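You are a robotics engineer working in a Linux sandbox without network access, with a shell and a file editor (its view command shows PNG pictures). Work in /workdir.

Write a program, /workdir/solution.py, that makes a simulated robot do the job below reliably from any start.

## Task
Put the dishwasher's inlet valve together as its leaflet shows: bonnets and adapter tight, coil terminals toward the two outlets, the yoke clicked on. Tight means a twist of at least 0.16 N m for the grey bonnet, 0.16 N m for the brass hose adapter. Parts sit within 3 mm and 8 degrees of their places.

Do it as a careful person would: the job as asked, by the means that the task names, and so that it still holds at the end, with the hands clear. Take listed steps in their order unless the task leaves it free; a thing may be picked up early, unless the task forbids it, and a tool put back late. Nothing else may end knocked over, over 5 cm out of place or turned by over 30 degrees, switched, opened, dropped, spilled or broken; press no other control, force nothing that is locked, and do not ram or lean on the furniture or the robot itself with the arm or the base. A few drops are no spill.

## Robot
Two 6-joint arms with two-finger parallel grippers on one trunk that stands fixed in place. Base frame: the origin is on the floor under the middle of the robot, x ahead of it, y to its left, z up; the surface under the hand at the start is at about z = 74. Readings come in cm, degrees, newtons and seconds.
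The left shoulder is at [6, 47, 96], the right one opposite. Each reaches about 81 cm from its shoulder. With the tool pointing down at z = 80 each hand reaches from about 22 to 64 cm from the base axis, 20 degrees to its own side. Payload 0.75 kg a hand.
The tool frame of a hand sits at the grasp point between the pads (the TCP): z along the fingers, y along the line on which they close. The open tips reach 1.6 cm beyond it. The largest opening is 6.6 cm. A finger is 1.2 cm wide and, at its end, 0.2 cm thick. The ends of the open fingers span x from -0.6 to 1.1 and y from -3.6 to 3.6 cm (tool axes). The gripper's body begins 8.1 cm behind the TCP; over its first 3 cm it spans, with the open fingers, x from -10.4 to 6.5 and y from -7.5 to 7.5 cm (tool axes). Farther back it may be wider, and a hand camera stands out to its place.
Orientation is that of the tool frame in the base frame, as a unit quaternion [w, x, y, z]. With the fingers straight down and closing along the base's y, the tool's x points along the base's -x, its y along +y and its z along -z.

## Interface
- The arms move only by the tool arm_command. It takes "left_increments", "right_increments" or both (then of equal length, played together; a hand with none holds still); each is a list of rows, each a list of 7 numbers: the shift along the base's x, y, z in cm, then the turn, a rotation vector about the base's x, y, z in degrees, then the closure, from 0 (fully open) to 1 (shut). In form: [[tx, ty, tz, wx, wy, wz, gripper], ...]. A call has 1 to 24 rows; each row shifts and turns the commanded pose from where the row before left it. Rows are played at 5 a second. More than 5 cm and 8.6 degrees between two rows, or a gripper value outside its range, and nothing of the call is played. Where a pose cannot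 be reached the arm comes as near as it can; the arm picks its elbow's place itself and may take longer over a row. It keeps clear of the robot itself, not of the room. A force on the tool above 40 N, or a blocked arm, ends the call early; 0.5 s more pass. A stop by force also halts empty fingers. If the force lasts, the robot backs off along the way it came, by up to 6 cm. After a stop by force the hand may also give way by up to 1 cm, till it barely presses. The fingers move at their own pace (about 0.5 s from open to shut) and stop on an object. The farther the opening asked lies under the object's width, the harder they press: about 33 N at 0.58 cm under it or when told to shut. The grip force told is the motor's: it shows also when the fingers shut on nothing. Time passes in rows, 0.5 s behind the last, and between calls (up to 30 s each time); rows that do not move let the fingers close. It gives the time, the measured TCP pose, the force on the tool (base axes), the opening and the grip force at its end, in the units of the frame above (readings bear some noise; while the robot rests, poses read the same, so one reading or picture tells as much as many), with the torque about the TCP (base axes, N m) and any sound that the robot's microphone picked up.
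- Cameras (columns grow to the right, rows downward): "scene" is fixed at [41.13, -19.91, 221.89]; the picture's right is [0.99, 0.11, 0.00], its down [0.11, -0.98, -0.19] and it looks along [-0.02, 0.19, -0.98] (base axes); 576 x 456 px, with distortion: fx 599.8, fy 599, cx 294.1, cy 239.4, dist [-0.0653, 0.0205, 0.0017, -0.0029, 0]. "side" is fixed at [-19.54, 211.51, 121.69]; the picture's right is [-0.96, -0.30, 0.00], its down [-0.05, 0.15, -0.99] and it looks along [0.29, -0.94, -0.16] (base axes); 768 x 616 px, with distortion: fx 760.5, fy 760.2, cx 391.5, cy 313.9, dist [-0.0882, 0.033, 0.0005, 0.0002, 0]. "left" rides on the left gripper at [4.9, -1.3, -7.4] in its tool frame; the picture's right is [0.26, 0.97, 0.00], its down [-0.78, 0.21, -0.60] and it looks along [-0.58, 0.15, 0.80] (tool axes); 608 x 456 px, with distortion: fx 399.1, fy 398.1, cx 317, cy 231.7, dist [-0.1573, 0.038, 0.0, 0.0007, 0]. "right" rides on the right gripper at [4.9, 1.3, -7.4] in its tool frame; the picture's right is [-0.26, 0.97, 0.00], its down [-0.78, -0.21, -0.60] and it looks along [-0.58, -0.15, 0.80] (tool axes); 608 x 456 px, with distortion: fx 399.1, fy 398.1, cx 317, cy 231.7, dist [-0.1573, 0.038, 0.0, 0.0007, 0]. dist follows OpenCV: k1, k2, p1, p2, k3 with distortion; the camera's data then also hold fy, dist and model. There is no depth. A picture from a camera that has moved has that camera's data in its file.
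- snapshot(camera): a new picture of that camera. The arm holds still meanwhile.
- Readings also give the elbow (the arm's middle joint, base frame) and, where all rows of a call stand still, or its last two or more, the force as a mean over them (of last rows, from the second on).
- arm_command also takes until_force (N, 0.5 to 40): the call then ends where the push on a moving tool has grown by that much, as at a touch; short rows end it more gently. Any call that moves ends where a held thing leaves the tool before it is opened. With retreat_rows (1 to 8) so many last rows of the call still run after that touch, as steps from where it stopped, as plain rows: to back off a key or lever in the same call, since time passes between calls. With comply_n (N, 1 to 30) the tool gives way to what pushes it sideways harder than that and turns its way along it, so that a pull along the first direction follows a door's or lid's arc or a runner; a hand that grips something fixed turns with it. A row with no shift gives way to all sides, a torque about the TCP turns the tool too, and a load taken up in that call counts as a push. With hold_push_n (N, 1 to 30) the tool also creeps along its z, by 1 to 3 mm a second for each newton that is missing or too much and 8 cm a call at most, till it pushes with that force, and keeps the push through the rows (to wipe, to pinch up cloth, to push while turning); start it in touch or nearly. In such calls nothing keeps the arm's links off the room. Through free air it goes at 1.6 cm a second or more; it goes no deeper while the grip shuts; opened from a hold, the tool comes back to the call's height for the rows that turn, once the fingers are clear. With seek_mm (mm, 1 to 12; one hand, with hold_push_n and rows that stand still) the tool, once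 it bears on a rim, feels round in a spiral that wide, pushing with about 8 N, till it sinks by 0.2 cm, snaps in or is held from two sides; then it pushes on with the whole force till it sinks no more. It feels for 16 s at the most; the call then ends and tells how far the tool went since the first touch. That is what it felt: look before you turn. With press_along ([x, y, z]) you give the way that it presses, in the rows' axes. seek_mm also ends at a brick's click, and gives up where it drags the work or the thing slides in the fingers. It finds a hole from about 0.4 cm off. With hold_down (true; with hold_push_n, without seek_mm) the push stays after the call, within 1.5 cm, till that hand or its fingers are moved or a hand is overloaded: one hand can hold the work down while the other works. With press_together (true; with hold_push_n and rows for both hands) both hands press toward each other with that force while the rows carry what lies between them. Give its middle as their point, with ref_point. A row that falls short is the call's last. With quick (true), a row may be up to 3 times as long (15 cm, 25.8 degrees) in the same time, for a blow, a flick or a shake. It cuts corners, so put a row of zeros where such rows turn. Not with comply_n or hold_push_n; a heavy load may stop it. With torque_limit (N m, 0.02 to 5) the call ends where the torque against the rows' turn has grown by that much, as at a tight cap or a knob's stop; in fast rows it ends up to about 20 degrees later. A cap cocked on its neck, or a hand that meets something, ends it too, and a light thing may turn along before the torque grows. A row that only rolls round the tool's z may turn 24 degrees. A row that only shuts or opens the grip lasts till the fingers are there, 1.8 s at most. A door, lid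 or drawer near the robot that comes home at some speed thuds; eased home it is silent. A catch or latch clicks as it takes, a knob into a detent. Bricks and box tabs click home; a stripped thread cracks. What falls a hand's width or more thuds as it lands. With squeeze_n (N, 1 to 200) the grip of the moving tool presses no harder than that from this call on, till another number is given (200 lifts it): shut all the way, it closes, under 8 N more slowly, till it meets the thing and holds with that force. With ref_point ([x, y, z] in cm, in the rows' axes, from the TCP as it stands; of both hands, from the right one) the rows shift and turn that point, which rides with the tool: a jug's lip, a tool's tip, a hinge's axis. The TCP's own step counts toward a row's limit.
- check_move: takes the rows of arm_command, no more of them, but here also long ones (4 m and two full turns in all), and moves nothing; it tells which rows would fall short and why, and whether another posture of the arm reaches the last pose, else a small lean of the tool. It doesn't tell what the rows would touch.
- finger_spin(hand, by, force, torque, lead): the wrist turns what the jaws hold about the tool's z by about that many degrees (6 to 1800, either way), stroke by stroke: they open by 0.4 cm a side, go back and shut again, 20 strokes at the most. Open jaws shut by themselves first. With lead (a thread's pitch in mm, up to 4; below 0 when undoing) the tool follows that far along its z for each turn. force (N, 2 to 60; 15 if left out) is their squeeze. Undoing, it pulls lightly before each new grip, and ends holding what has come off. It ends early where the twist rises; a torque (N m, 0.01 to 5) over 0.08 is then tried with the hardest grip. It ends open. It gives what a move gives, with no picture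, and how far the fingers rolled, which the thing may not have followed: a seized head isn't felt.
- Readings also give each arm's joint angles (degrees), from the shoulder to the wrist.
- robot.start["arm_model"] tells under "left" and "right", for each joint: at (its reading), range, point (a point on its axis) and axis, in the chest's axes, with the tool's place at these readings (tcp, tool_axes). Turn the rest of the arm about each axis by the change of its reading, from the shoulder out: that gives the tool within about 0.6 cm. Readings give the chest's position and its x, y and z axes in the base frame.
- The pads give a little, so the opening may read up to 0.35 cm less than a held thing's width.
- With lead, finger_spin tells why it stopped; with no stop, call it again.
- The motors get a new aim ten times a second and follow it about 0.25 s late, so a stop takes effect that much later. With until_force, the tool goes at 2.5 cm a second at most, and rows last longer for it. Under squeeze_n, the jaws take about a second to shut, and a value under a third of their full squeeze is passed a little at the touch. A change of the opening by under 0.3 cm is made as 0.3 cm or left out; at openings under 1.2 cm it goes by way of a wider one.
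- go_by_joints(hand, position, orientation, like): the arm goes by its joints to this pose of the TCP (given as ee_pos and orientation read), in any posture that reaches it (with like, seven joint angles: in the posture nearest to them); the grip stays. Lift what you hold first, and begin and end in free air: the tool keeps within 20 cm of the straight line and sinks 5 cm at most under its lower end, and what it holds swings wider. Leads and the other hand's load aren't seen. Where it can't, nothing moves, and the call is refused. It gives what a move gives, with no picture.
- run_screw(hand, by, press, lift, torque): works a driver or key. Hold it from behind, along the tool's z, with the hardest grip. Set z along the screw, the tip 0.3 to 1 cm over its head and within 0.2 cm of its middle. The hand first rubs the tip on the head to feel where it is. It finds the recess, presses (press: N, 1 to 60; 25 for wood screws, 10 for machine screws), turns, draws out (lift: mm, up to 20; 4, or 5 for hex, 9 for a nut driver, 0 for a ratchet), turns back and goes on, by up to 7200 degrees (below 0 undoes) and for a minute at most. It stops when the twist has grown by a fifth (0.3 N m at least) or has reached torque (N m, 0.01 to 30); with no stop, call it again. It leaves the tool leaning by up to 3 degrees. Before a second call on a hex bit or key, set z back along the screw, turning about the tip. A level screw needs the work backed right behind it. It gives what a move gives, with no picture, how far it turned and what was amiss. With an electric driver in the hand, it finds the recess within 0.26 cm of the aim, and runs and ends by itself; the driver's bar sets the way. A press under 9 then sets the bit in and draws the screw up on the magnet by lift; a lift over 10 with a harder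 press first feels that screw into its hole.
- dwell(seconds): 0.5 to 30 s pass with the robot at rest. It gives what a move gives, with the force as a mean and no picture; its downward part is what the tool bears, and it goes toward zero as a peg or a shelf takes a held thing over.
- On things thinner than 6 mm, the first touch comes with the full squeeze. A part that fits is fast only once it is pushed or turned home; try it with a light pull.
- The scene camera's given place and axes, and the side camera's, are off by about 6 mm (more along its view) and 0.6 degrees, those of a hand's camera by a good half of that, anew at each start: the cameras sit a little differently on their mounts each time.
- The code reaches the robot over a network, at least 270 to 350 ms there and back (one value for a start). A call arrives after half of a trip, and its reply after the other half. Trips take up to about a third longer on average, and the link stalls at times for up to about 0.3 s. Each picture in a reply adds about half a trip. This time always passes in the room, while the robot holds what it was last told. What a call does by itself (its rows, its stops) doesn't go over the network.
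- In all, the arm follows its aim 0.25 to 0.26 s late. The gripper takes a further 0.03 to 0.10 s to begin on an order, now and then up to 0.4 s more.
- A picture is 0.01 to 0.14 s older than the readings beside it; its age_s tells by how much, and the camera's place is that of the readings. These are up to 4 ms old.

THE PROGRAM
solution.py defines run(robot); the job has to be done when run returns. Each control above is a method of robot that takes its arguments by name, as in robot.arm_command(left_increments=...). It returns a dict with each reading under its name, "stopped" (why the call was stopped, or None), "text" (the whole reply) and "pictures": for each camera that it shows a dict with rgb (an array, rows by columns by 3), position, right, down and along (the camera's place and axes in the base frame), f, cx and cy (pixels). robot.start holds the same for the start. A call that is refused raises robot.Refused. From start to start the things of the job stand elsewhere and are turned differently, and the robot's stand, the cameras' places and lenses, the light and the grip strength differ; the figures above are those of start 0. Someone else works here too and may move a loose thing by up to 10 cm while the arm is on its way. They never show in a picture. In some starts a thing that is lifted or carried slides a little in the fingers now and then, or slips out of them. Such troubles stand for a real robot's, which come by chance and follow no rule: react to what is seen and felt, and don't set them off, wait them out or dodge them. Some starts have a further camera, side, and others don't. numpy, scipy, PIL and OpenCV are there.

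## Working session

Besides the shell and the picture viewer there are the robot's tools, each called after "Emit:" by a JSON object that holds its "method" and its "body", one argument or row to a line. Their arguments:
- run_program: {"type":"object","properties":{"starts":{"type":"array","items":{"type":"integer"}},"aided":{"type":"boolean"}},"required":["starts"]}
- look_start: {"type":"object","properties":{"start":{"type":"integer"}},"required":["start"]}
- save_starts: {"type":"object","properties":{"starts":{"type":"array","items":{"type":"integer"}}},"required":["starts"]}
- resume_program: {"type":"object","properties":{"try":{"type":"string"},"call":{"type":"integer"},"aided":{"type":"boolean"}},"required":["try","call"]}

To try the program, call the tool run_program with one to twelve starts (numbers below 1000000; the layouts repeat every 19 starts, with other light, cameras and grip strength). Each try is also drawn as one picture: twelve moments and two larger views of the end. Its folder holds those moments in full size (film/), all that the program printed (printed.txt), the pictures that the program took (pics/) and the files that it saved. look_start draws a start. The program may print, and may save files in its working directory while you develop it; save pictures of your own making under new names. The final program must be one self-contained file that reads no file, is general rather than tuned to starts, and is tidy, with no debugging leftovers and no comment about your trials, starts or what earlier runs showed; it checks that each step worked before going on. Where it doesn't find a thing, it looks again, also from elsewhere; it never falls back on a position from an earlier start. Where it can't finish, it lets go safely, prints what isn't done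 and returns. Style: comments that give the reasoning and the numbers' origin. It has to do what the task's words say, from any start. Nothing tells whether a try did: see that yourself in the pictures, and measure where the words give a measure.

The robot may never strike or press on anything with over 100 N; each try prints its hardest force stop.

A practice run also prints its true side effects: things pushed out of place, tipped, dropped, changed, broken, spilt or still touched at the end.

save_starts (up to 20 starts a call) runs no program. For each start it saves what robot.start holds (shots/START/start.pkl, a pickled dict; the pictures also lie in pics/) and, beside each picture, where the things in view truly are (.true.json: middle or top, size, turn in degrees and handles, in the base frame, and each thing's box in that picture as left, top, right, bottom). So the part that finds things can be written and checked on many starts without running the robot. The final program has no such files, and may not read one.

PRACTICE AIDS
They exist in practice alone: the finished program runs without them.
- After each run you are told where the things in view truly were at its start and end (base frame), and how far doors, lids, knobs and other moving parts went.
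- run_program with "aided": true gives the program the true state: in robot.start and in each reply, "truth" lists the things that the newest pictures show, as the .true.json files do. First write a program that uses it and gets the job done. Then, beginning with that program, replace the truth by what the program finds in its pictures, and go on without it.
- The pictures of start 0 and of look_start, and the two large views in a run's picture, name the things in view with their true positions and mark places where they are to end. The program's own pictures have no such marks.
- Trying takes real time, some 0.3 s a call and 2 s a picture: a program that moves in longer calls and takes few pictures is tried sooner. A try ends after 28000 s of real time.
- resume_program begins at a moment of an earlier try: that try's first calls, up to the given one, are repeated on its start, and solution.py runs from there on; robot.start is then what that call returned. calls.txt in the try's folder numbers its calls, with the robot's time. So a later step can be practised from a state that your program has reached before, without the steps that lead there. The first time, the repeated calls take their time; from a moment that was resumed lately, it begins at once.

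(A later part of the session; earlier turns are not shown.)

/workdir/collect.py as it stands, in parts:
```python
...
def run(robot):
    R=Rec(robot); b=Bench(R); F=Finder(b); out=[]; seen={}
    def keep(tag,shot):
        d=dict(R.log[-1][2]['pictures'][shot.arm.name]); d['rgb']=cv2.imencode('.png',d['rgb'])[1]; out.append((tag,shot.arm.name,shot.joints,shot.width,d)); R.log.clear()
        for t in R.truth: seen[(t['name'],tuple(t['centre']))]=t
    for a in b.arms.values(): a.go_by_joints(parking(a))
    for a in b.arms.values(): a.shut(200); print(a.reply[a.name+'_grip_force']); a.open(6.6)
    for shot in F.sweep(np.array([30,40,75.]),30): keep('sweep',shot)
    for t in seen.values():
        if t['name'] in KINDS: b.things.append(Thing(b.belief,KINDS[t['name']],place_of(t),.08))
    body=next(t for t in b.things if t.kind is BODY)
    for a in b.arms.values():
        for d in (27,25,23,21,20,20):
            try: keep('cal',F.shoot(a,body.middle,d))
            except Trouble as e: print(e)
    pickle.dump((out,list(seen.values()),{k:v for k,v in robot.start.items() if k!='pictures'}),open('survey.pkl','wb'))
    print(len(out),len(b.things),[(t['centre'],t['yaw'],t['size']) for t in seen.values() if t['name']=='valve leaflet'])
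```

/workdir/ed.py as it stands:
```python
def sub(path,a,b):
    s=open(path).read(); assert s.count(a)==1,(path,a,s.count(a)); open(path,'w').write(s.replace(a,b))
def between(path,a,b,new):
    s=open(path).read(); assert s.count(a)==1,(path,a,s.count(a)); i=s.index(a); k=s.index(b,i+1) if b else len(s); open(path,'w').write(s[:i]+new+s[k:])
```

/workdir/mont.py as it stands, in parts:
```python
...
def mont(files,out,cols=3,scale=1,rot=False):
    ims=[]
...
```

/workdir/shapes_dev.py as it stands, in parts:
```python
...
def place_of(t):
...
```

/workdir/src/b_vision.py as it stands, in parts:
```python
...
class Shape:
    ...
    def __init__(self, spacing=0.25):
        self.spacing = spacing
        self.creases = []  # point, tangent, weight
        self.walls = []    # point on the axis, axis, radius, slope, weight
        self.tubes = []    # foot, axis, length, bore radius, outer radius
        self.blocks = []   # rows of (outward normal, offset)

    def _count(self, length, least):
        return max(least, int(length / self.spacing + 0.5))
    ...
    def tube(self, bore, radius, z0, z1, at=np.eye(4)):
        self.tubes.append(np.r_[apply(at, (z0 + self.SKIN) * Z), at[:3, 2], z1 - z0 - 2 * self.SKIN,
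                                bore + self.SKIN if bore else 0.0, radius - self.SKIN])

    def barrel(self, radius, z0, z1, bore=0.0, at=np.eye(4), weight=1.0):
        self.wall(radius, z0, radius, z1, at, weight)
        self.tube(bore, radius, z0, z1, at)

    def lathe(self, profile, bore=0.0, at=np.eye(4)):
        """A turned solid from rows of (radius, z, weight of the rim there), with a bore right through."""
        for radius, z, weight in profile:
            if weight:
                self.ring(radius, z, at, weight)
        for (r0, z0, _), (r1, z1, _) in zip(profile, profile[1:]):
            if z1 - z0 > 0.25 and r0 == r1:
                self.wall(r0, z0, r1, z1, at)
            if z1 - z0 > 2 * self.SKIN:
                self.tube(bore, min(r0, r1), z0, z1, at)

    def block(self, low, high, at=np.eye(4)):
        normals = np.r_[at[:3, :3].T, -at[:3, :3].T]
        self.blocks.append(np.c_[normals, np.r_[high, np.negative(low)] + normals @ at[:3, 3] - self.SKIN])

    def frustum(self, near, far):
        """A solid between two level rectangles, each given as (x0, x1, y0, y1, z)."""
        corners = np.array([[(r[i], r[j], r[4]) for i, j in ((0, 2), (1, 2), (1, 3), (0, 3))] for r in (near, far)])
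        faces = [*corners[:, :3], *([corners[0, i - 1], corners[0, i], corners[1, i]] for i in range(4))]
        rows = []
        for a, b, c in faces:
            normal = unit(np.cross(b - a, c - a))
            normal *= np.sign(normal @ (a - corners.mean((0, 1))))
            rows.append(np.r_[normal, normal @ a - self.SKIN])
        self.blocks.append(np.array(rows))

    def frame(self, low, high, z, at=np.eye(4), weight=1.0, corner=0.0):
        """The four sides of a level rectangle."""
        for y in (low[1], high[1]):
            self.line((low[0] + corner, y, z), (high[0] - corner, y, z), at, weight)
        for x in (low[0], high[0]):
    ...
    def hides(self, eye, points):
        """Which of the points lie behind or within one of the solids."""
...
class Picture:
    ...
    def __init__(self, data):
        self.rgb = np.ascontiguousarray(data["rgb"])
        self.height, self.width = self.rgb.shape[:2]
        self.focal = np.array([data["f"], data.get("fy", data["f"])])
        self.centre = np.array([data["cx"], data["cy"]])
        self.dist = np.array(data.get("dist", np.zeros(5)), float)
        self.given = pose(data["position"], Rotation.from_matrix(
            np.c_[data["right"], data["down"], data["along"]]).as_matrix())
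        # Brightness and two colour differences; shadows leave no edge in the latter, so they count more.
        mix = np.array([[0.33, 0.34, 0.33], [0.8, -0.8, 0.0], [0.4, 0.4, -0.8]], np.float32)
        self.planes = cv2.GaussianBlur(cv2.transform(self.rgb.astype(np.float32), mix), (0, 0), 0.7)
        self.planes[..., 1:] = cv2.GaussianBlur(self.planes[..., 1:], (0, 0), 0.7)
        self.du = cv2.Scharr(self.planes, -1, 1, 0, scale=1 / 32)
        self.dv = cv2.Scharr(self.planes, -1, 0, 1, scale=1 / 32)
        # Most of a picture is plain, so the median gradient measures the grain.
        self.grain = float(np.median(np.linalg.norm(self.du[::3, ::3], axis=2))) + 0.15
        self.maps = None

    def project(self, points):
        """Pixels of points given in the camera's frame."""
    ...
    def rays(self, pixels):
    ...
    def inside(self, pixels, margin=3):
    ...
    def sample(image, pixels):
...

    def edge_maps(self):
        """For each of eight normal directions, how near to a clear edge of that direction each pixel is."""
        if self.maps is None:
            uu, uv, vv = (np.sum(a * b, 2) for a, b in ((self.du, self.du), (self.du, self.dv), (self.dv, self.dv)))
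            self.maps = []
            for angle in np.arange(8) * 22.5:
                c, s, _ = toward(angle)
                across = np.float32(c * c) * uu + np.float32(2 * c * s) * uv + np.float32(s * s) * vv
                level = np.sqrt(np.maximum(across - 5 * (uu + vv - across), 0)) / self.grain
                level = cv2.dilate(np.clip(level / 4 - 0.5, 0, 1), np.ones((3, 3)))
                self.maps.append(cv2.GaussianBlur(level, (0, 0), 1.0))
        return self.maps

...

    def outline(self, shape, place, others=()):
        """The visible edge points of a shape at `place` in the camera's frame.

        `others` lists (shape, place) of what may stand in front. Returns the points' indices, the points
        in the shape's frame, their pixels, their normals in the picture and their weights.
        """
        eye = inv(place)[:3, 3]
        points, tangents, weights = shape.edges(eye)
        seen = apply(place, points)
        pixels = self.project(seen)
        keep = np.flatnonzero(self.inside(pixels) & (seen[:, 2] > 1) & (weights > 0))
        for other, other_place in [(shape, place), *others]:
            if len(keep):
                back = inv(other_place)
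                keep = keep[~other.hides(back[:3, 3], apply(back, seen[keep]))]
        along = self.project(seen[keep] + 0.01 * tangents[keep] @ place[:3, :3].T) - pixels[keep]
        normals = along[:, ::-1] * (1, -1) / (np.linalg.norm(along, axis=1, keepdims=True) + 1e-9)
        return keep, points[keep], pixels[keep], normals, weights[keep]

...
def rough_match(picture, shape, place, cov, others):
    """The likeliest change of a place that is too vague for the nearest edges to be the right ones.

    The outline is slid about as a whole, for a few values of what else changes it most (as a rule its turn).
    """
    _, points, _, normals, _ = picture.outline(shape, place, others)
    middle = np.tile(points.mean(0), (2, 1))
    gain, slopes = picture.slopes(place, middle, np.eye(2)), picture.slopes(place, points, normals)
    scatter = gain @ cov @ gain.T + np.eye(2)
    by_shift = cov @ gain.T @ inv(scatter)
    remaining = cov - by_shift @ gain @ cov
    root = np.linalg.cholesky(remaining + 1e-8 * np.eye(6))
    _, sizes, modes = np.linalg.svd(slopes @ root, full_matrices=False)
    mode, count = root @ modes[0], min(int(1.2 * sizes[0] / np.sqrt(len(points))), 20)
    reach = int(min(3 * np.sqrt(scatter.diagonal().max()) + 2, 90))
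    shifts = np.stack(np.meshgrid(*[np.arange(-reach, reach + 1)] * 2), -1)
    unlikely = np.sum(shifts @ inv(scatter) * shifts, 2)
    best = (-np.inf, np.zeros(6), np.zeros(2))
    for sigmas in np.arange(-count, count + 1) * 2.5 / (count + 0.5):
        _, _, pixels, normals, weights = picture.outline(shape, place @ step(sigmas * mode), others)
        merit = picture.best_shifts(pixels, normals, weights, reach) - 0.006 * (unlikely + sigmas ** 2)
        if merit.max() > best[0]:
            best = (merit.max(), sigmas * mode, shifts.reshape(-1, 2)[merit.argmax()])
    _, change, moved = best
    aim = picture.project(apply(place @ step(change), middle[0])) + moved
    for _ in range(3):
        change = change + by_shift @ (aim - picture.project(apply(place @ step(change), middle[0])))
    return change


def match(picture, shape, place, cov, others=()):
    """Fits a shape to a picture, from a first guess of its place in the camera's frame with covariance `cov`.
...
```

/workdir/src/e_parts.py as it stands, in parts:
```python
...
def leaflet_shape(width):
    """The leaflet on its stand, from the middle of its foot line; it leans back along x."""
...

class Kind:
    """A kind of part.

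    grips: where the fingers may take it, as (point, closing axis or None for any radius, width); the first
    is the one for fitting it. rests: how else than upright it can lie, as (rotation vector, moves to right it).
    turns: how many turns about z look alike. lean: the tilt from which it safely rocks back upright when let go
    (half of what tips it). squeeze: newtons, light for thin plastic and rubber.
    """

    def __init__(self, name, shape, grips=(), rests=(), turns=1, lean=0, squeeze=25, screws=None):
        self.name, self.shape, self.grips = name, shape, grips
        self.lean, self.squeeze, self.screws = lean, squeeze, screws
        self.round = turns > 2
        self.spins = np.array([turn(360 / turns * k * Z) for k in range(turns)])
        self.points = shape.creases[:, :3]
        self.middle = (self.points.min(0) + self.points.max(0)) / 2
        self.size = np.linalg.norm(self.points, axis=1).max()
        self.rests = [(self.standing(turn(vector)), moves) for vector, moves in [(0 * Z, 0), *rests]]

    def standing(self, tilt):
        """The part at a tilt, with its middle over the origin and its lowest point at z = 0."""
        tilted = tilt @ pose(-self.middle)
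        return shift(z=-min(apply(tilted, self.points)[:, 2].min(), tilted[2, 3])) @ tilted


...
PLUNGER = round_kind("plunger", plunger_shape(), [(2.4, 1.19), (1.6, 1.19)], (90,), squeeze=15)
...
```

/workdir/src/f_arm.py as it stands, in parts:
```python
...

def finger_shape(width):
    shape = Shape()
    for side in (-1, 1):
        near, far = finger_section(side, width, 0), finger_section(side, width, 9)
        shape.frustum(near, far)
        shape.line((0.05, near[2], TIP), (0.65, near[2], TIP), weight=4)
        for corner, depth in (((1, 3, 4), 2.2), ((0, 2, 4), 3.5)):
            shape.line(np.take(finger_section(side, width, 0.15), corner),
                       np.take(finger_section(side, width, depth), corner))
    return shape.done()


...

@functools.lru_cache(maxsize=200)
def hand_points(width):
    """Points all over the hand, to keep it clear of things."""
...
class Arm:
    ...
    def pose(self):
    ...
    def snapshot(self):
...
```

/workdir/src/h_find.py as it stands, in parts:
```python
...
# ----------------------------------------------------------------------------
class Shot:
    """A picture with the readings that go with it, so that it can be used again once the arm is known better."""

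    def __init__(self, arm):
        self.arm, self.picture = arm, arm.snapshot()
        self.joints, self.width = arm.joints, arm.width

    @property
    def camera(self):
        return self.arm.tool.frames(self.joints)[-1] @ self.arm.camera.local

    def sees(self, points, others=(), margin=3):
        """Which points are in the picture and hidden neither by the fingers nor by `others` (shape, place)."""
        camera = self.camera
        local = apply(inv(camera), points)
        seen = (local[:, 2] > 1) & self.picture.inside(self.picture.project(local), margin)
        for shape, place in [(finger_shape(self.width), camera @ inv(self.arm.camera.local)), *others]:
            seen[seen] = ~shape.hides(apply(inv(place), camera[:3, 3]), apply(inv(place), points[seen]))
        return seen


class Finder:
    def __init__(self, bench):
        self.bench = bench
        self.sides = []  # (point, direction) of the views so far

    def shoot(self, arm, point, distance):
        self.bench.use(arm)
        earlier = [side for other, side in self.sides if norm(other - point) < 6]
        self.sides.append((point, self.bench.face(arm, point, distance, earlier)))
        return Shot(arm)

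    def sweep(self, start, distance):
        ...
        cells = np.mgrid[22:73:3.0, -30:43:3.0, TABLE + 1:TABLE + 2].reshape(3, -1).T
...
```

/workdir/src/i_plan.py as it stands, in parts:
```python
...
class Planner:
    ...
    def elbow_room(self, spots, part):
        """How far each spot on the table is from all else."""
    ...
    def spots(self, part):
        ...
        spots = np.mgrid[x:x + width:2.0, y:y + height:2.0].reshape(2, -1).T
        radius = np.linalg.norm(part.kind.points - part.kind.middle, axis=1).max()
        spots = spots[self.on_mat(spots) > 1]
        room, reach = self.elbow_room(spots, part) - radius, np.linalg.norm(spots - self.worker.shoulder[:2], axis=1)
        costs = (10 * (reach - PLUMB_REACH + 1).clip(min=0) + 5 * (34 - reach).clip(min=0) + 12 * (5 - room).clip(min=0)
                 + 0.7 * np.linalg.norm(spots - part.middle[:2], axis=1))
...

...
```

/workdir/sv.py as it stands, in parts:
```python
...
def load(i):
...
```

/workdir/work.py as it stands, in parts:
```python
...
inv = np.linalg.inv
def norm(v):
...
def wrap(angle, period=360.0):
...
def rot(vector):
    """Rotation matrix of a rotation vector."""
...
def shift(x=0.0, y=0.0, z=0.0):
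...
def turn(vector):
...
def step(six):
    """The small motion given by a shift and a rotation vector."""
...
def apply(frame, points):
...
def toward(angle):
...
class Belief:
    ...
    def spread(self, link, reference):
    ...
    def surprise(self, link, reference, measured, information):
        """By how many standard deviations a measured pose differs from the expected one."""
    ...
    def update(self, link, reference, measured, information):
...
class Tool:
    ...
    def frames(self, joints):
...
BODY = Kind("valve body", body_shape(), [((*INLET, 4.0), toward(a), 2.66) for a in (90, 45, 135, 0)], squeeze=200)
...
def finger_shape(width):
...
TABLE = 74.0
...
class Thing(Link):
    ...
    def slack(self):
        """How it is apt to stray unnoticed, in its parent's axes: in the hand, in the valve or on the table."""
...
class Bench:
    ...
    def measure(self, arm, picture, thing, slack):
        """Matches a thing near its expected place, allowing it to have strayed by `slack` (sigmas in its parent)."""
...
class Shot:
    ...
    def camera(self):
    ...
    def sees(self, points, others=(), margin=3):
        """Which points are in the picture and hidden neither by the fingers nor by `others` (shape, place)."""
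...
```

View /workdir/v/a.png

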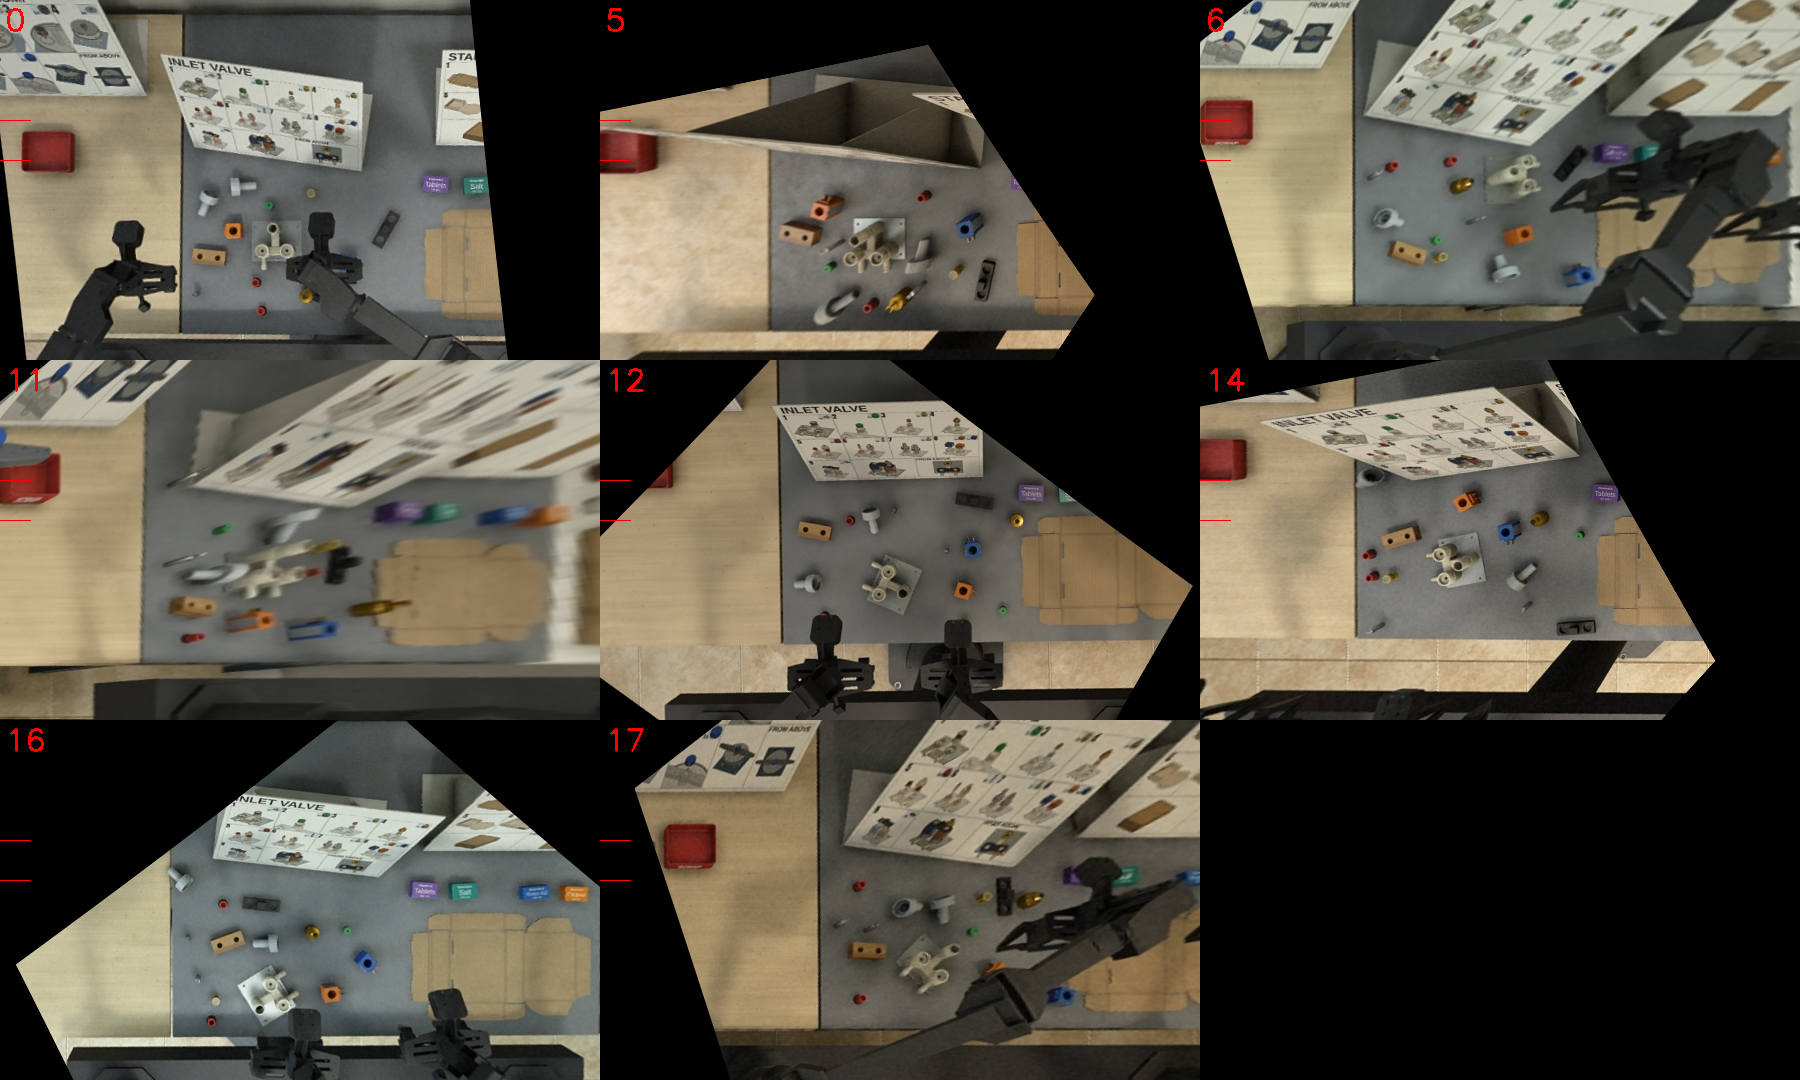

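```bash
cd /workdir
cat shapes_dev.py | tail -20; cat > cal0.py <<'E'
from sv import *
import time,sys
def calibrate(b,shots,truth,verbose=False):
    body=Thing(b.belief,BODY,place_of(next(t for t in truth if 'body' in t['name'])),.08); b.things.append(body)
    cov0=b.belief.cov.copy(); M=[]; out=[]
    for s in shots:
        if s.tag!='cal': continue
        arm=s.arm; arm.tool.joints=s.joints; pic=s.picture
        if not any(m[0] is arm for m in M):
            pl,inf,su,v=match(pic,finger_shape(6.6),inv(arm.camera.local),b.belief.spread(arm.tool,arm.camera)); M.append((arm,arm.joints,arm.tool,pl,inf)); b.belief.update(arm.tool,arm.camera,pl,inf); out.append(f'F{su:.2f}')
        pl,inf,su,v=b.measure(arm,pic,body,np.zeros(6)); out.append(f'{su:.2f}/{b.belief.surprise(body,arm.camera,pl,inf):.0f}')
        if su>.5: M.append((arm,arm.joints,body,pl,inf)); b.belief.update(body,arm.camera,pl,inf)
    for it in range(3):
        b.belief.cov=cov0.copy()
        for arm,q,t,pl,inf in M: arm.tool.joints=q; b.belief.update(t,arm.camera,pl,inf)
    if verbose: print(*out,*[a.tool.offsets[3:].round(0) for a in b.arms.values()])
if __name__=='__main__':
    for i in range(19):
        b,shots,truth=load(i); print(i,end=' '); calibrate(b,shots,truth,True)
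E
time python3 cal0.py
```

```text
        for y in (-py,py): s.line((k*px,y,pz0),(k*px,y,pz1))
    return s.done()
def yoke(l=4.7,w=1.5,t=.8,hx=3.0,hr=1.03,bx=1.1,by=.9,h=2.0,c=.1,c2=.15):
    s=Shape(.2); s.box((-l,-w,0),(l,w,t),corner=c); s.box((-bx,-by,t),(bx,by,h),.5,c2,foot=False)
    for k in (-1,1): s.ring(hr,t,shift(k*hx)); s.ring(hr,0,shift(k*hx))
    return s.done()
def block(l=4,w=1.8,h=1.6,hx=2.2,hr=.68):
    s=Shape(.3); s.box((-l,-w,0),(l,w,h),corner=.1)
    for k in (-1,1): s.ring(hr,h,shift(k*hx))
    return s.done()
def body(px=6.2,y0=-2.6,y1=7.4,pt=.3,hx=5.2,hy0=-1.4,hy1=6.0,hr=.267,sx=3.,iy=5.4,sr=1.6,sb=1.28,sz=3.4,sf=2.83,dr=.38,br=1.79,bz=2.2,ir=1.25,ib=1.01,iz=5.,jr=1.44,jz=2.5,oz=1.24,orr=.59,oy=-4.71,cw=1.06,cz=1.87,dw=.975,dz=1.86,st=1.724,it=1.33,oe=.49):
    import fitbody
    return fitbody.make(px,y0,y1,pt,hx,hy0,hy1,hr,sx,0,iy,sr,sb,sz,sf,dr,br,bz,ir,ib,iz,jr,jz,oz,orr,oy,cw,cz,dw,dz,st,it,oe)
MAKE=dict(diaphragm=diaphragm,restrictor=restrictor,strainer=strainer,plunger=plunger,adapter=adapter,bonnet=bonnet,coil=coil,yoke=yoke,block=block,body=body)
def kind_of(t): return next((k for k in ('block','diaphragm','restrictor','strainer','plunger','adapter','bonnet','coil','yoke','body') if k in t['name']),None)
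def place_of(t):
    k=kind_of(t); R=rot([0,0,t['yaw']])
    if k=='bonnet' and t['tilt']>20: R=R@rot([0,t['tilt'],0])
    c={'body':(0,1.35,2.5),'coil':(0,-.75,1.5)}.get(k,(0,0,t['size'][2]/2))
    return pose(t['centre'],R)@pose(np.negative(c))
0 F0.98 0.84/1 0.88/1 0.87/1 0.87/1 0.83/1 0.89/1 F0.96 0.85/1 0.89/1 0.86/1 0.83/2 0.87/2 0.84/1 [-1.  0. -2.] [-1.  3.  0.]
1 F0.96 0.87/1 0.89/1 0.86/1 0.83/1 0.88/2 0.88/1 F0.99 0.86/2 0.88/1 0.86/3 0.86/1 0.84/3 0.86/1 [ 2. -0. -1.] [-6.  1.  1.]
2 F0.98 0.86/1 0.90/1 0.87/0 0.91/0 0.89/1 0.86/1 F0.97 0.87/2 0.87/1 0.87/3 0.89/2 0.83/2 0.86/2 [ 3. -0.  1.] [-3. -2. -3.]
3 F0.95 0.87/1 0.88/1 0.88/1 0.87/1 0.85/1 0.84/1 F0.98 0.88/1 0.87/1 0.88/1 0.88/2 0.88/1 0.88/1 [ 1. -0. -1.] [ 2. -1. -3.]
4 F0.98 0.89/1 0.86/1 0.89/1 0.89/1 0.86/2 0.89/1 F0.99 0.81/2 0.81/1 0.89/2 0.81/2 0.76/2 0.84/1 [-2. -1.  5.] [-4.  0.  2.]
5 F0.97 0.82/0 0.87/1 0.86/1 0.85/1 0.82/1 0.85/1 F0.99 0.86/1 0.87/2 0.88/1 0.87/1 0.85/1 0.88/1 [ 1. -0.  1.] [1. 2. 2.]
6 F0.93 0.86/0 0.78/1 0.83/1 0.81/1 0.84/0 0.80/1 F0.96 0.88/1 0.85/2 0.81/1 0.84/1 0.83/1 0.80/2 [ 1.  0. -0.] [ 1. -1.  5.]
7 F0.97 0.79/1 0.88/1 0.86/1 0.84/2 0.83/1 0.87/1 F0.97 0.83/2 0.89/1 0.86/5 0.83/0 0.87/2 0.85/1 [ 3.  0. -3.] [ 1.  3. -6.]
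8 F0.96 0.85/1 0.86/1 0.83/1 0.86/1 0.83/1 0.85/2 F0.96 0.88/2 0.85/1 0.90/2 0.84/2 0.84/1 0.87/1 [1. 3. 0.] [3. 1. 4.]
9 F0.98 0.84/1 0.80/2 0.83/1 0.88/1 0.86/1 0.83/1 F0.95 0.88/1 0.83/1 0.88/2 0.88/1 0.86/1 0.90/1 [-4. -1.  1.] [-3.  1.  1.]
10 F0.97 0.86/1 0.89/1 0.89/1 0.88/0 0.89/1 0.88/1 F0.98 0.83/1 0.83/1 0.83/1 0.82/1 0.84/2 0.87/1 [2. 1. 0.] [ 2. -0.  0.]
11 F0.96 0.83/1 0.89/1 0.88/1 0.86/1 0.85/2 0.89/1 F0.99 0.84/1 0.89/1 0.83/1 0.82/1 0.84/1 0.88/1 [-1.  2. -0.] [1. 0. 0.]
12 F0.99 0.82/3 0.88/1 0.84/2 0.87/1 0.84/4 0.86/1 F0.98 0.90/2 0.90/2 0.87/2 0.84/1 0.89/1 0.88/2 [-5.  3.  1.] [-4.  0.  0.]
13 F0.96 0.84/1 0.86/1 0.87/1 0.88/1 0.86/2 0.84/1 F0.99 0.87/1 0.89/1 0.84/1 0.84/1 0.90/1 0.86/1 [3. 1. 3.] [-2.  1. -1.]
14 F0.98 0.86/0 0.87/1 0.86/3 0.81/1 0.82/2 0.85/2 F0.98 0.83/1 0.90/1 0.81/1 0.86/1 0.80/1 0.79/2 [ 0.  1. -1.] [ 0. -2.  1.]
15 F0.93 0.88/1 0.91/1 0.89/1 0.88/1 0.88/1 0.88/1 F0.97 0.91/1 0.85/1 0.87/1 0.90/1 0.87/1 0.87/1 [ 1. -1.  3.] [0. 1. 1.]
16 F0.92 0.83/2 0.91/1 0.85/3 0.89/1 0.82/1 0.85/2 F0.96 0.88/2 0.91/1 0.89/1 0.79/1 0.81/1 0.81/1 [ 5. -2.  2.] [ 1.  1. -8.]
17 F0.98 0.85/1 0.88/2 0.85/1 0.87/1 0.86/2 0.84/1 F0.97 0.89/1 0.87/1 0.89/2 0.87/1 0.83/1 0.86/1 [ 2.  1. -2.] [-0.  1. -1.]
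18 F0.98 0.85/1 0.89/1 0.89/0 0.88/1 0.86/1 0.87/0 F0.99 0.85/1 0.88/2 0.85/2 0.83/1 0.85/1 0.86/1 [ 1. -2. -1.] [ 2. -2.  1.]
real	0m24.905s
user	0m23.836s
sys	0m1.032s
```

```bash
cd /workdir && cat > stats.py <<'E'
from cal0 import *
from collections import defaultdict
C=defaultdict(list); S=defaultdict(list); crops=defaultdict(list); seen=defaultdict(list)
for i in range(19):
    b,shots,truth=load(i); calibrate(b,shots,truth)
    for t in truth:
        if t['name'] in KINDS and 'body' not in t['name']: b.things.append(Thing(b.belief,KINDS[t['name']],place_of(t),.08))
    for t in b.things:
        n=0
        for s in shots:
            arm=s.arm; arm.tool.joints=s.joints; pic=s.picture
            if norm(s.camera[:3,3]-t.middle)>42 or not s.sees(apply(t.pose,t.kind.points)).all(): continue
            pl,inf,su,v=b.measure(arm,pic,t,t.slack())
            if v<.8: continue
            n+=1; S[t.kind.name].append(su)
            uv=pic.project(apply(pl,t.kind.points)); m=np.zeros(pic.rgb.shape[:2],np.uint8); cv2.fillConvexPoly(m,cv2.convexHull(uv.round().astype(np.int32)),1)
            ring=cv2.dilate(m,np.ones((25,25)))>cv2.dilate(m,np.ones((9,9))); m=cv2.erode(m,np.ones((3,3)))>0
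            hsv=cv2.cvtColor(pic.rgb.astype(np.float32)/255,cv2.COLOR_RGB2HSV); px=hsv[m]; bg=np.median(hsv[ring],0)
            C[t.kind.name].append([*np.median(np.c_[wrap(px[:,0]-60)+60,px[:,1:]],0),np.median(px[:,2])/bg[2],bg[1],bg[2],np.percentile(px[:,1],25)])
            if t.kind in (PLUNGER,BONNET) and n==1:
                c=uv.mean(0); k=40 if t.kind is PLUNGER else 60; crops[t.kind.name].append(cv2.resize(cv2.getRectSubPix(pic.rgb,(2*k,2*k),tuple(c))[:,:,::-1],(160,160),interpolation=cv2.INTER_CUBIC))
        seen[t.kind.name].append(n)
for k in C:
    q=np.percentile(C[k],[1,10,50,90,99],axis=0)
    print(k,len(C[k]),'views min',np.sort(seen[k])[:4],'support',np.percentile(S[k],[1,10,50,90]))
    print('   H',q[:,0].round(),'S',q[:,1],'V',q[:,2],'rel',q[:,3])
print('bg S',q[:,4],'V',q[:,5])
mont(crops['plunger']+crops['bonnet'][:22],'v/a.png',12)
E
time python3 stats.py
```

```text
valve body 124 views min [4 4 4 5] support [0.78 0.81 0.86 0.89]
   H [ 34.  40.  49.  79. 150.] S [0.04 0.07 0.13 0.2  0.26] V [0.34 0.37 0.45 0.58 0.64] rel [1.06 1.09 1.2  1.39 1.49]
diaphragm 241 views min [1 3 3 3] support [0.72 0.8  0.93 0.95]
   H [4. 5. 7. 8. 9.] S [0.61 0.67 0.74 0.78 0.82] V [0.21 0.25 0.31 0.4  0.47] rel [0.51 0.58 0.82 0.98 1.13]
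plunger 236 views min [2 2 4 4] support [0.34 0.46 0.63 0.75]
   H [ 30.  36.  60. 166. 210.] S [0.04 0.05 0.07 0.13 0.17] V [0.19 0.24 0.29 0.35 0.39] rel [0.57 0.65 0.75 0.82 0.97]
blue coil 62 views min [1 1 2 2] support [0.71 0.77 0.84 0.89]
   H [215. 216. 217. 219. 221.] S [0.46 0.59 0.67 0.71 0.74] V [0.22 0.27 0.33 0.42 0.49] rel [0.52 0.72 0.89 1.11 1.29]
orange coil 86 views min [2 2 3 4] support [0.72 0.76 0.82 0.88]
   H [22. 24. 26. 27. 29.] S [0.58 0.69 0.8  0.85 0.86] V [0.3  0.33 0.44 0.64 0.77] rel [0.77 0.91 1.23 1.66 1.89]
restrictor 126 views min [2 2 3 3] support [0.82 0.87 0.94 0.97]
   H [116. 121. 126. 130. 135.] S [0.39 0.45 0.53 0.57 0.6 ] V [0.23 0.3  0.42 0.51 0.59] rel [0.64 0.74 1.19 1.3  1.38]
strainer 110 views min [2 2 3 3] support [0.68 0.79 0.91 0.95]
   H [38. 42. 45. 48. 51.] S [0.44 0.54 0.64 0.71 0.76] V [0.28 0.33 0.41 0.51 0.6 ] rel [0.54 0.9  1.1  1.22 1.35]
bonnet 190 views min [2 2 2 2] support [0.15 0.57 0.7  0.87]
   H [ 30.  40.  68. 160. 214.] S [0.03 0.04 0.06 0.13 0.17] V [0.21 0.31 0.43 0.57 0.64] rel [0.53 0.79 1.22 1.51 1.69]
yoke 59 views min [1 1 2 2] support [0.64 0.7  0.8  0.87]
   H [ 15.  30.  51. 180. 210.] S [0.05 0.07 0.11 0.22 0.25] V [0.07 0.09 0.13 0.18 0.24] rel [0.22 0.27 0.34 0.42 0.53]
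adapter 71 views min [1 2 2 2] support [0.7  0.74 0.79 0.85]
   H [37. 38. 40. 43. 45.] S [0.73 0.79 0.83 0.87 0.89] V [0.23 0.25 0.31 0.38 0.45] rel [0.68 0.74 0.85 1.08 1.26]
plunger block 85 views min [3 3 3 3] support [0.8  0.86 0.95 0.98]
   H [28. 30. 33. 34. 35.] S [0.27 0.4  0.51 0.58 0.62] V [0.29 0.41 0.54 0.63 0.75] rel [0.46 0.98 1.36 1.48 1.56]
bg S [0.02 0.04 0.06 0.12 0.14] V [0.26 0.33 0.39 0.48 0.6 ]
real	1m16.090s
user	1m14.412s
sys	0m1.256s
```

View /workdir/v/a.png

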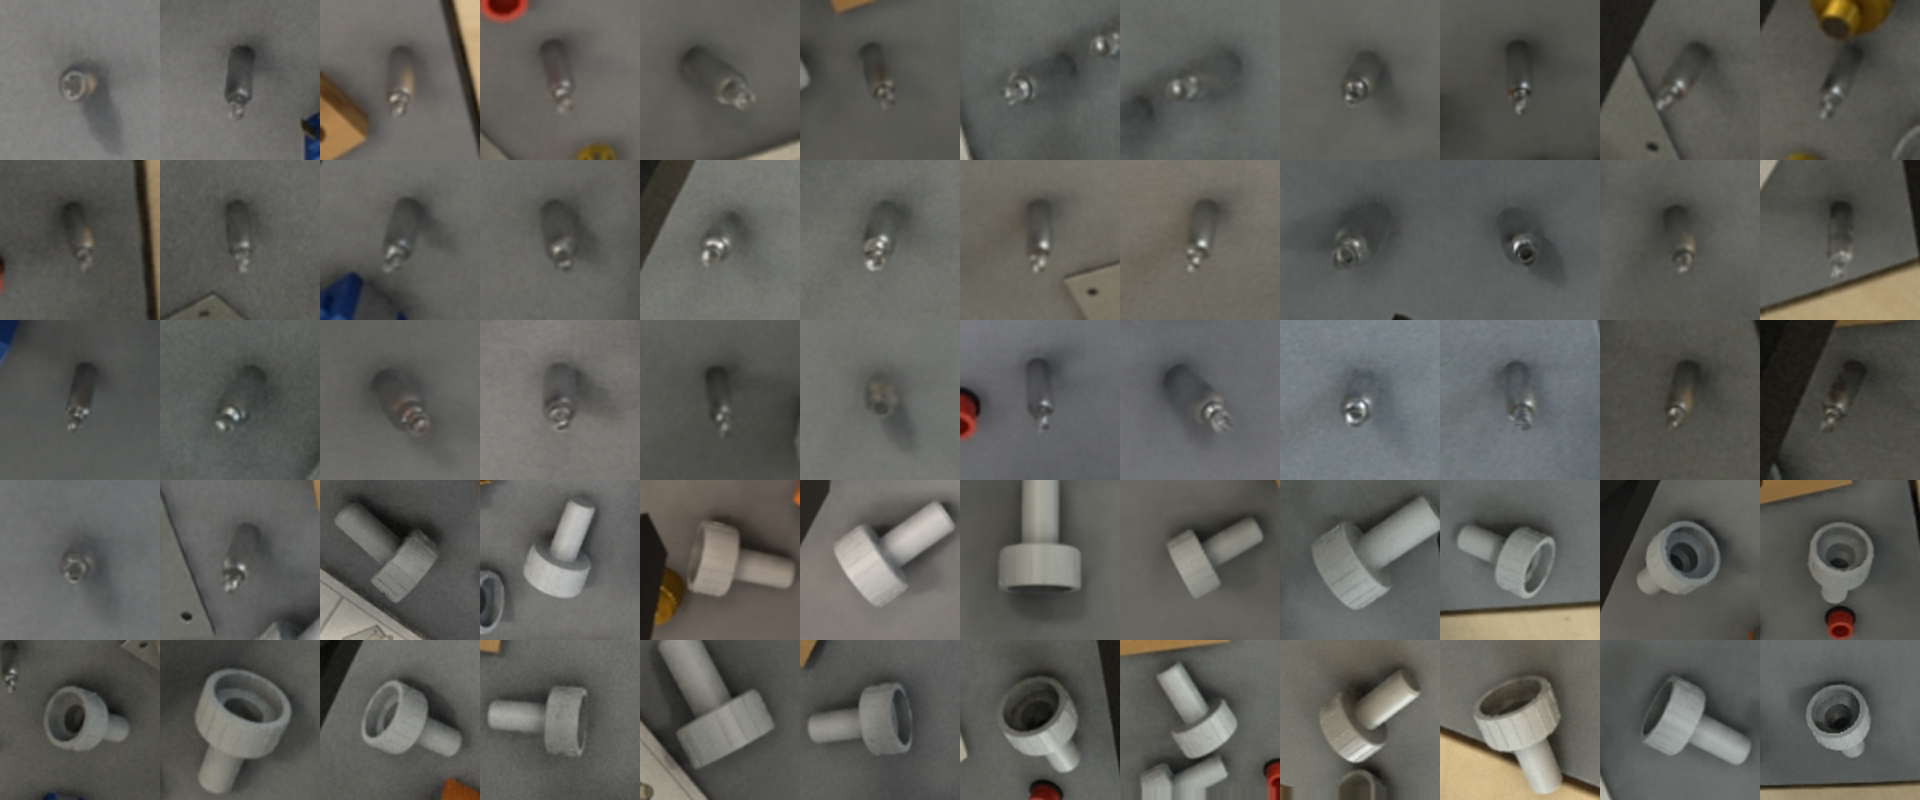

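```bash
cd /workdir && python3 - <<'E'
from ed import *
between('src/b_vision.py','    def edge_maps(self):','    def outline(','''    @functools.cached_property
    def edge_maps(self):
        """For each of eight normal directions, how near to a clear edge of that direction each pixel is (0 to 255)."""
        uu, uv, vv = (np.sum(a * b, 2) for a, b in ((self.du, self.du), (self.du, self.dv), (self.dv, self.dv)))
        maps = []
        for angle in np.arange(8) * 22.5:
            c, s, _ = toward(angle)
            across = np.float32(c * c) * uu + np.float32(2 * c * s) * uv + np.float32(s * s) * vv
            level = np.sqrt(np.maximum(across - 5 * (uu + vv - across), 0)) / self.grain
            level = cv2.dilate(np.clip(level / 4 - 0.5, 0, 1), np.ones((3, 3)))
            maps.append((255 * cv2.GaussianBlur(level, (0, 0), 1.0)).astype(np.uint8))
        return np.array(maps)

    def best_shifts(self, pixels, normals, weights, reach, stride=1):
        """The mean match of an outline for each shift of up to `reach` strides (rows, columns).

        With longer strides, the edges are thickened to suit.
        """
        pixels, span = np.round(pixels).astype(int), 2 * reach * stride + 1
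        low, size = pixels.min(0), np.ptp(pixels, axis=0) + span
        crop = np.c_[np.eye(2), reach * stride - low]
        maps = [cv2.dilate(cv2.warpAffine(m, crop, tuple(size), flags=cv2.INTER_NEAREST), np.ones((2 * stride - 1,) * 2))
                for m in self.edge_maps]
        bins = np.round(np.arctan2(normals[:, 1], normals[:, 0]) * 8 / np.pi).astype(int) % 8
        total = np.zeros((2 * reach + 1,) * 2, np.float32)
        for (u, v), k, weight in zip(pixels - low, bins, weights):
            total += np.float32(weight) * maps[k][v:v + span:stride, u:u + span:stride]
        return total / (255 * weights.sum())

    def painted(self, colour):
        """Which pixels have a colour, given as ranges of hue, saturation and brightness (that of the table is 1)."""
        hsv = cv2.cvtColor(cv2.blur(self.rgb, (3, 3)).astype(np.float32), cv2.COLOR_RGB2HSV)
        hsv[..., 0] = (hsv[..., 0] + 30) % 360 - 30
        hsv[..., 2] /= np.median(hsv[:self.height // 2:4, ::4, 2])
        return cv2.inRange(hsv, *np.transpose(colour).astype(float)) > 0

''')
sub('src/b_vision.py','''        self.planes = cv2.GaussianBlur(cv2.transform(self.rgb.astype(np.float32), mix), (0, 0), 0.7)
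        self.planes[..., 1:] = cv2.GaussianBlur(self.planes[..., 1:], (0, 0), 0.7)
        self.du = cv2.Scharr(self.planes, -1, 1, 0, scale=1 / 32)
        self.dv = cv2.Scharr(self.planes, -1, 0, 1, scale=1 / 32)
''','''        planes = cv2.GaussianBlur(cv2.transform(self.rgb.astype(np.float32), mix), (0, 0), 0.7)
        planes[..., 1:] = cv2.GaussianBlur(planes[..., 1:], (0, 0), 0.7)
        self.du = cv2.Scharr(planes, -1, 1, 0, scale=1 / 32)
        self.dv = cv2.Scharr(planes, -1, 0, 1, scale=1 / 32)
''')
sub('src/b_vision.py',"        self.maps = None\n","")
sub('src/b_vision.py','''        _, _, pixels, normals, weights = picture.outline(shape, place @ step(sigmas * mode), others)
        merit''','''        _, _, pixels, normals, weights = picture.outline(shape, place @ step(sigmas * mode), others)
        if len(pixels) < 8:
            continue
        merit''')
# colours
sub('src/e_parts.py','''    (half of what tips it). squeeze: newtons, light for thin plastic and rubber.
    """

    def __init__(self, name, shape, grips=(), rests=(), turns=1, lean=0, squeeze=25, screws=None):
        self.name, self.shape, self.grips = name, shape, grips''','''    (half of what tips it). squeeze: newtons, light for thin plastic and rubber. screws: the height and the width
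    of the grip for screwing it.
    """

    def __init__(self, name, shape, grips=(), rests=(), turns=1, lean=0, squeeze=25, screws=None):
        self.name, self.shape, self.grips = name, shape, grips
        self.colour = COLOURS.get(name, GREY)''')
sub('src/e_parts.py','''class Kind:''','''# Ranges of hue, saturation and brightness, wide enough for the cameras' colour casts and for shade.
GREY = ((-30, 330), (0, 0.33), (0.3, 9))
COLOURS = {"diaphragm": ((-12, 15), (0.45, 1), (0, 9)), "orange coil": ((16, 33), (0.55, 1), (0, 9)),
           "plunger block": ((22, 39), (0.22, 0.68), (0.3, 9)), "adapter": ((33, 50), (0.62, 1), (0, 9)),
           "strainer": ((35, 58), (0.38, 1), (0, 9)), "restrictor": ((100, 150), (0.28, 1), (0, 9)),
           "blue coil": ((200, 235), (0.38, 1), (0, 9)), "yoke": ((-30, 330), (0, 0.45), (0, 0.62))}


class Kind:''')
sub('src/e_parts.py','''        self.size = np.linalg.norm(self.points, axis=1).max()
''','''        self.size = np.linalg.norm(self.points, axis=1).max()
        self.radius = np.linalg.norm(self.points - self.middle, axis=1).max()
''')
sub('src/i_plan.py','''        radius = np.linalg.norm(part.kind.points - part.kind.middle, axis=1).max()
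''','')
sub('src/i_plan.py','''        room, reach = self.elbow_room(spots, part) - radius, np.linalg.norm(spots - self.worker.shoulder[:2], axis=1)
''','''        room = self.elbow_room(spots, part) - part.kind.radius
        reach = np.linalg.norm(spots - self.worker.shoulder[:2], axis=1)
''')
between('src/h_find.py','class Shot:','class Finder','''CELL = 0.25
PLAN = np.moveaxis(np.mgrid[17:80:CELL, -38:48:CELL, TABLE:TABLE + 1], 0, -1)[:, :, 0]  # all that the hands can reach


class Shot:
    """A picture with the readings that go with it, so that it can be used again once the arm is known better."""

    def __init__(self, arm):
        self.arm, self.picture = arm, arm.snapshot()
        self.joints, self.width = arm.joints, arm.width

    @property
    def camera(self):
        return self.arm.tool.frames(self.joints)[-1] @ self.arm.camera.local

    def pixels(self, points):
        return self.picture.project(apply(inv(self.camera), points))

    def on_level(self, pixel, z):
        camera = self.camera
        ray = camera[:3, :3] @ self.picture.rays(pixel)
        return camera[:3, 3] + ray * (z - camera[2, 3]) / ray[2]

    def in_front(self, solids):
        """The fingers and other solids (shape, place), in the camera's frame."""
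        back = inv(self.camera)
        return [(finger_shape(self.width), inv(self.arm.camera.local))] + [(s, back @ place) for s, place in solids]

    def sees(self, points, solids=(), margin=3):
        """Which points are in the picture and not hidden."""
        local = apply(inv(self.camera), points)
        seen = (local[..., 2] > 1) & self.picture.inside(self.picture.project(local), margin)
        for shape, place in self.in_front(solids):
            seen[seen] = ~shape.hides(inv(place)[:3, 3], apply(inv(place), local[seen]))
        return seen

    def unexplained(self, solids):
        """Which pixels show none of the solids, nor the fingers."""
        mask = np.ones(self.picture.rgb.shape[:2], np.uint8)
        for shape, place in self.in_front(solids):
            for hull in shape.hulls:
                local = apply(place, hull)
                local = local[local[:, 2] > 0.7 * np.linalg.norm(local[:, :2], axis=1)]
                if len(local):
                    cv2.fillConvexPoly(mask, cv2.convexHull(self.picture.project(local).astype(np.int32)), 0)
        return cv2.erode(mask, np.ones((13, 13))) > 0

    def spots(self, kind, solids):
        """Where there are edges in a kind's colour with plain table around them, as (how clearly, point)."""
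        edges, free = self.picture.edge_maps.max(0) / np.float32(255), self.unexplained(solids)
        points = PLAN + kind.middle[2] * Z
        local = apply(inv(self.camera), points)
        pixels = self.picture.project(local)
        seen = self.picture.inside(pixels) & (local[..., 2] > 1) & (np.linalg.norm(local, axis=2) < 45)
        own, any_edge = (self.picture.sample(edges * free * mask, pixels) * seen
                         for mask in (self.picture.painted(kind.colour), True))
        scale = min(kind.radius, 0.8 * kind.size) / CELL
        blobs = cv2.GaussianBlur(own, (0, 0), 0.55 * scale) - cv2.GaussianBlur(any_edge, (0, 0), 1.5 * scale)
        peaks = seen & (blobs > 0.02) & (blobs == cv2.dilate(blobs, np.ones((2 * int(scale) + 1,) * 2)))
        return list(zip(blobs[peaks], points[peaks]))

    def guesses(self, kind, spot, solids):
        """The places near a spot at which a kind's outline fits best: one for each rest and quarter turn."""
        back, others = inv(self.camera), self.in_front(solids)
        per_cm = self.picture.focal[0] / norm(apply(back, spot))
        stride = int(kind.radius * per_cm / 35) + 1
        reach = int((0.8 + 0.3 * kind.radius) * per_cm / stride)
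        found = {}
        for number, (rest, _) in enumerate(kind.rests):
            plumb = abs(rest[2, 2]) > 0.99
            for yaw in np.arange(0, 360 / len(kind.spins) if plumb else 360, 15 if kind.round and plumb else 7.5):
                place = shift(*spot[:2], TABLE) @ turn(yaw * Z) @ rest
                _, _, pixels, normals, weights = self.picture.outline(kind.shape, back @ place, others)
                if len(pixels) < 12:
                    continue
                scores = self.picture.best_shifts(pixels, normals, weights, reach, stride)
                moved = (np.array(np.unravel_index(scores.argmax(), scores.shape))[::-1] - reach) * stride
                middle = apply(place, kind.middle)
                place = pose(self.on_level(self.pixels(middle) + moved, middle[2]) - middle) @ place
                key = number, yaw // 90
                if scores.max() > found.get(key, (0,))[0]:
                    found[key] = scores.max(), place
        return sorted(found.values(), key=lambda guess: -guess[0])


''')
# hulls
sub('src/b_vision.py','''        self.blocks = []   # rows of (outward normal, offset)
''','''        self.blocks = []   # rows of (outward normal, offset)
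        self.hulls = []    # points that span each solid
''')
sub('src/b_vision.py','''                                bore + self.SKIN if bore else 0.0, radius - self.SKIN])
''','''                                bore + self.SKIN if bore else 0.0, radius - self.SKIN])
        self.hulls.append(apply(at, [radius * toward(a) + z * Z for a in range(0, 360, 30) for z in (z0, z1)]))
''')
between('src/b_vision.py','    def block(self','    def frustum(','''    def block(self, low, high):
        self.frustum(*((low[0], high[0], low[1], high[1], z) for z in (low[2], high[2])))

''')
sub('src/b_vision.py','''        self.blocks.append(np.array(rows))
''','''        self.blocks.append(np.array(rows))
        # Points all over it, since the corners of a large one may lie outside a picture.
        grid = np.linspace(corners[0], corners[1], 9)
        grid = np.linspace(grid[:, :2], grid[:, :1:-1], 9)
        self.hulls.append(np.linspace(grid[:, :, 0], grid[:, :, 1], 5).reshape(-1, 3))
''')
between('src/b_vision.py','    def barrel(self','    def lathe(','')
sub('src/f_arm.py','def finger_shape(width):','@functools.lru_cache(maxsize=200)\ndef finger_shape(width):')
E
grep -n "barrel\|\.block(.*at" src/*.py; sh build.sh; python3 - <<'E'
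from cal0 import *
ims=[]
for i,k in ((1,3),(4,7),(9,10),(14,1),(16,15),(6,22)):
    b,shots,truth=load(i); calibrate(b,shots,truth); s=shots[k]
    L=next(t for t in truth if t['name']=='valve leaflet'); lp=pose((*L['centre'][:2],74),rot((L['yaw']+90)*Z))@shift(-9.65)
    sol=[(BODY.shape,b.things[0].pose),(leaflet_shape(42),lp)]
    im=s.picture.rgb[:,:,::-1].copy(); t=time.time(); m=s.unexplained(sol); im[~m]=im[~m]//2+np.uint8([0,0,70])
    for v,p in s.spots(PLUNGER,sol): u=tuple(s.pixels(p).astype(int)); cv2.circle(im,u,3,(0,255,0),-1); cv2.putText(im,'%.0f'%(v*100),u,0,.5,(0,255,255))
    print(time.time()-t); ims.append(im)
mont(ims,'v/a.png',3)
E
```

```text
0.052466630935668945
0.0448756217956543
0.04705333709716797
0.04527640342712402
0.02407217025756836
0.02428436279296875
```

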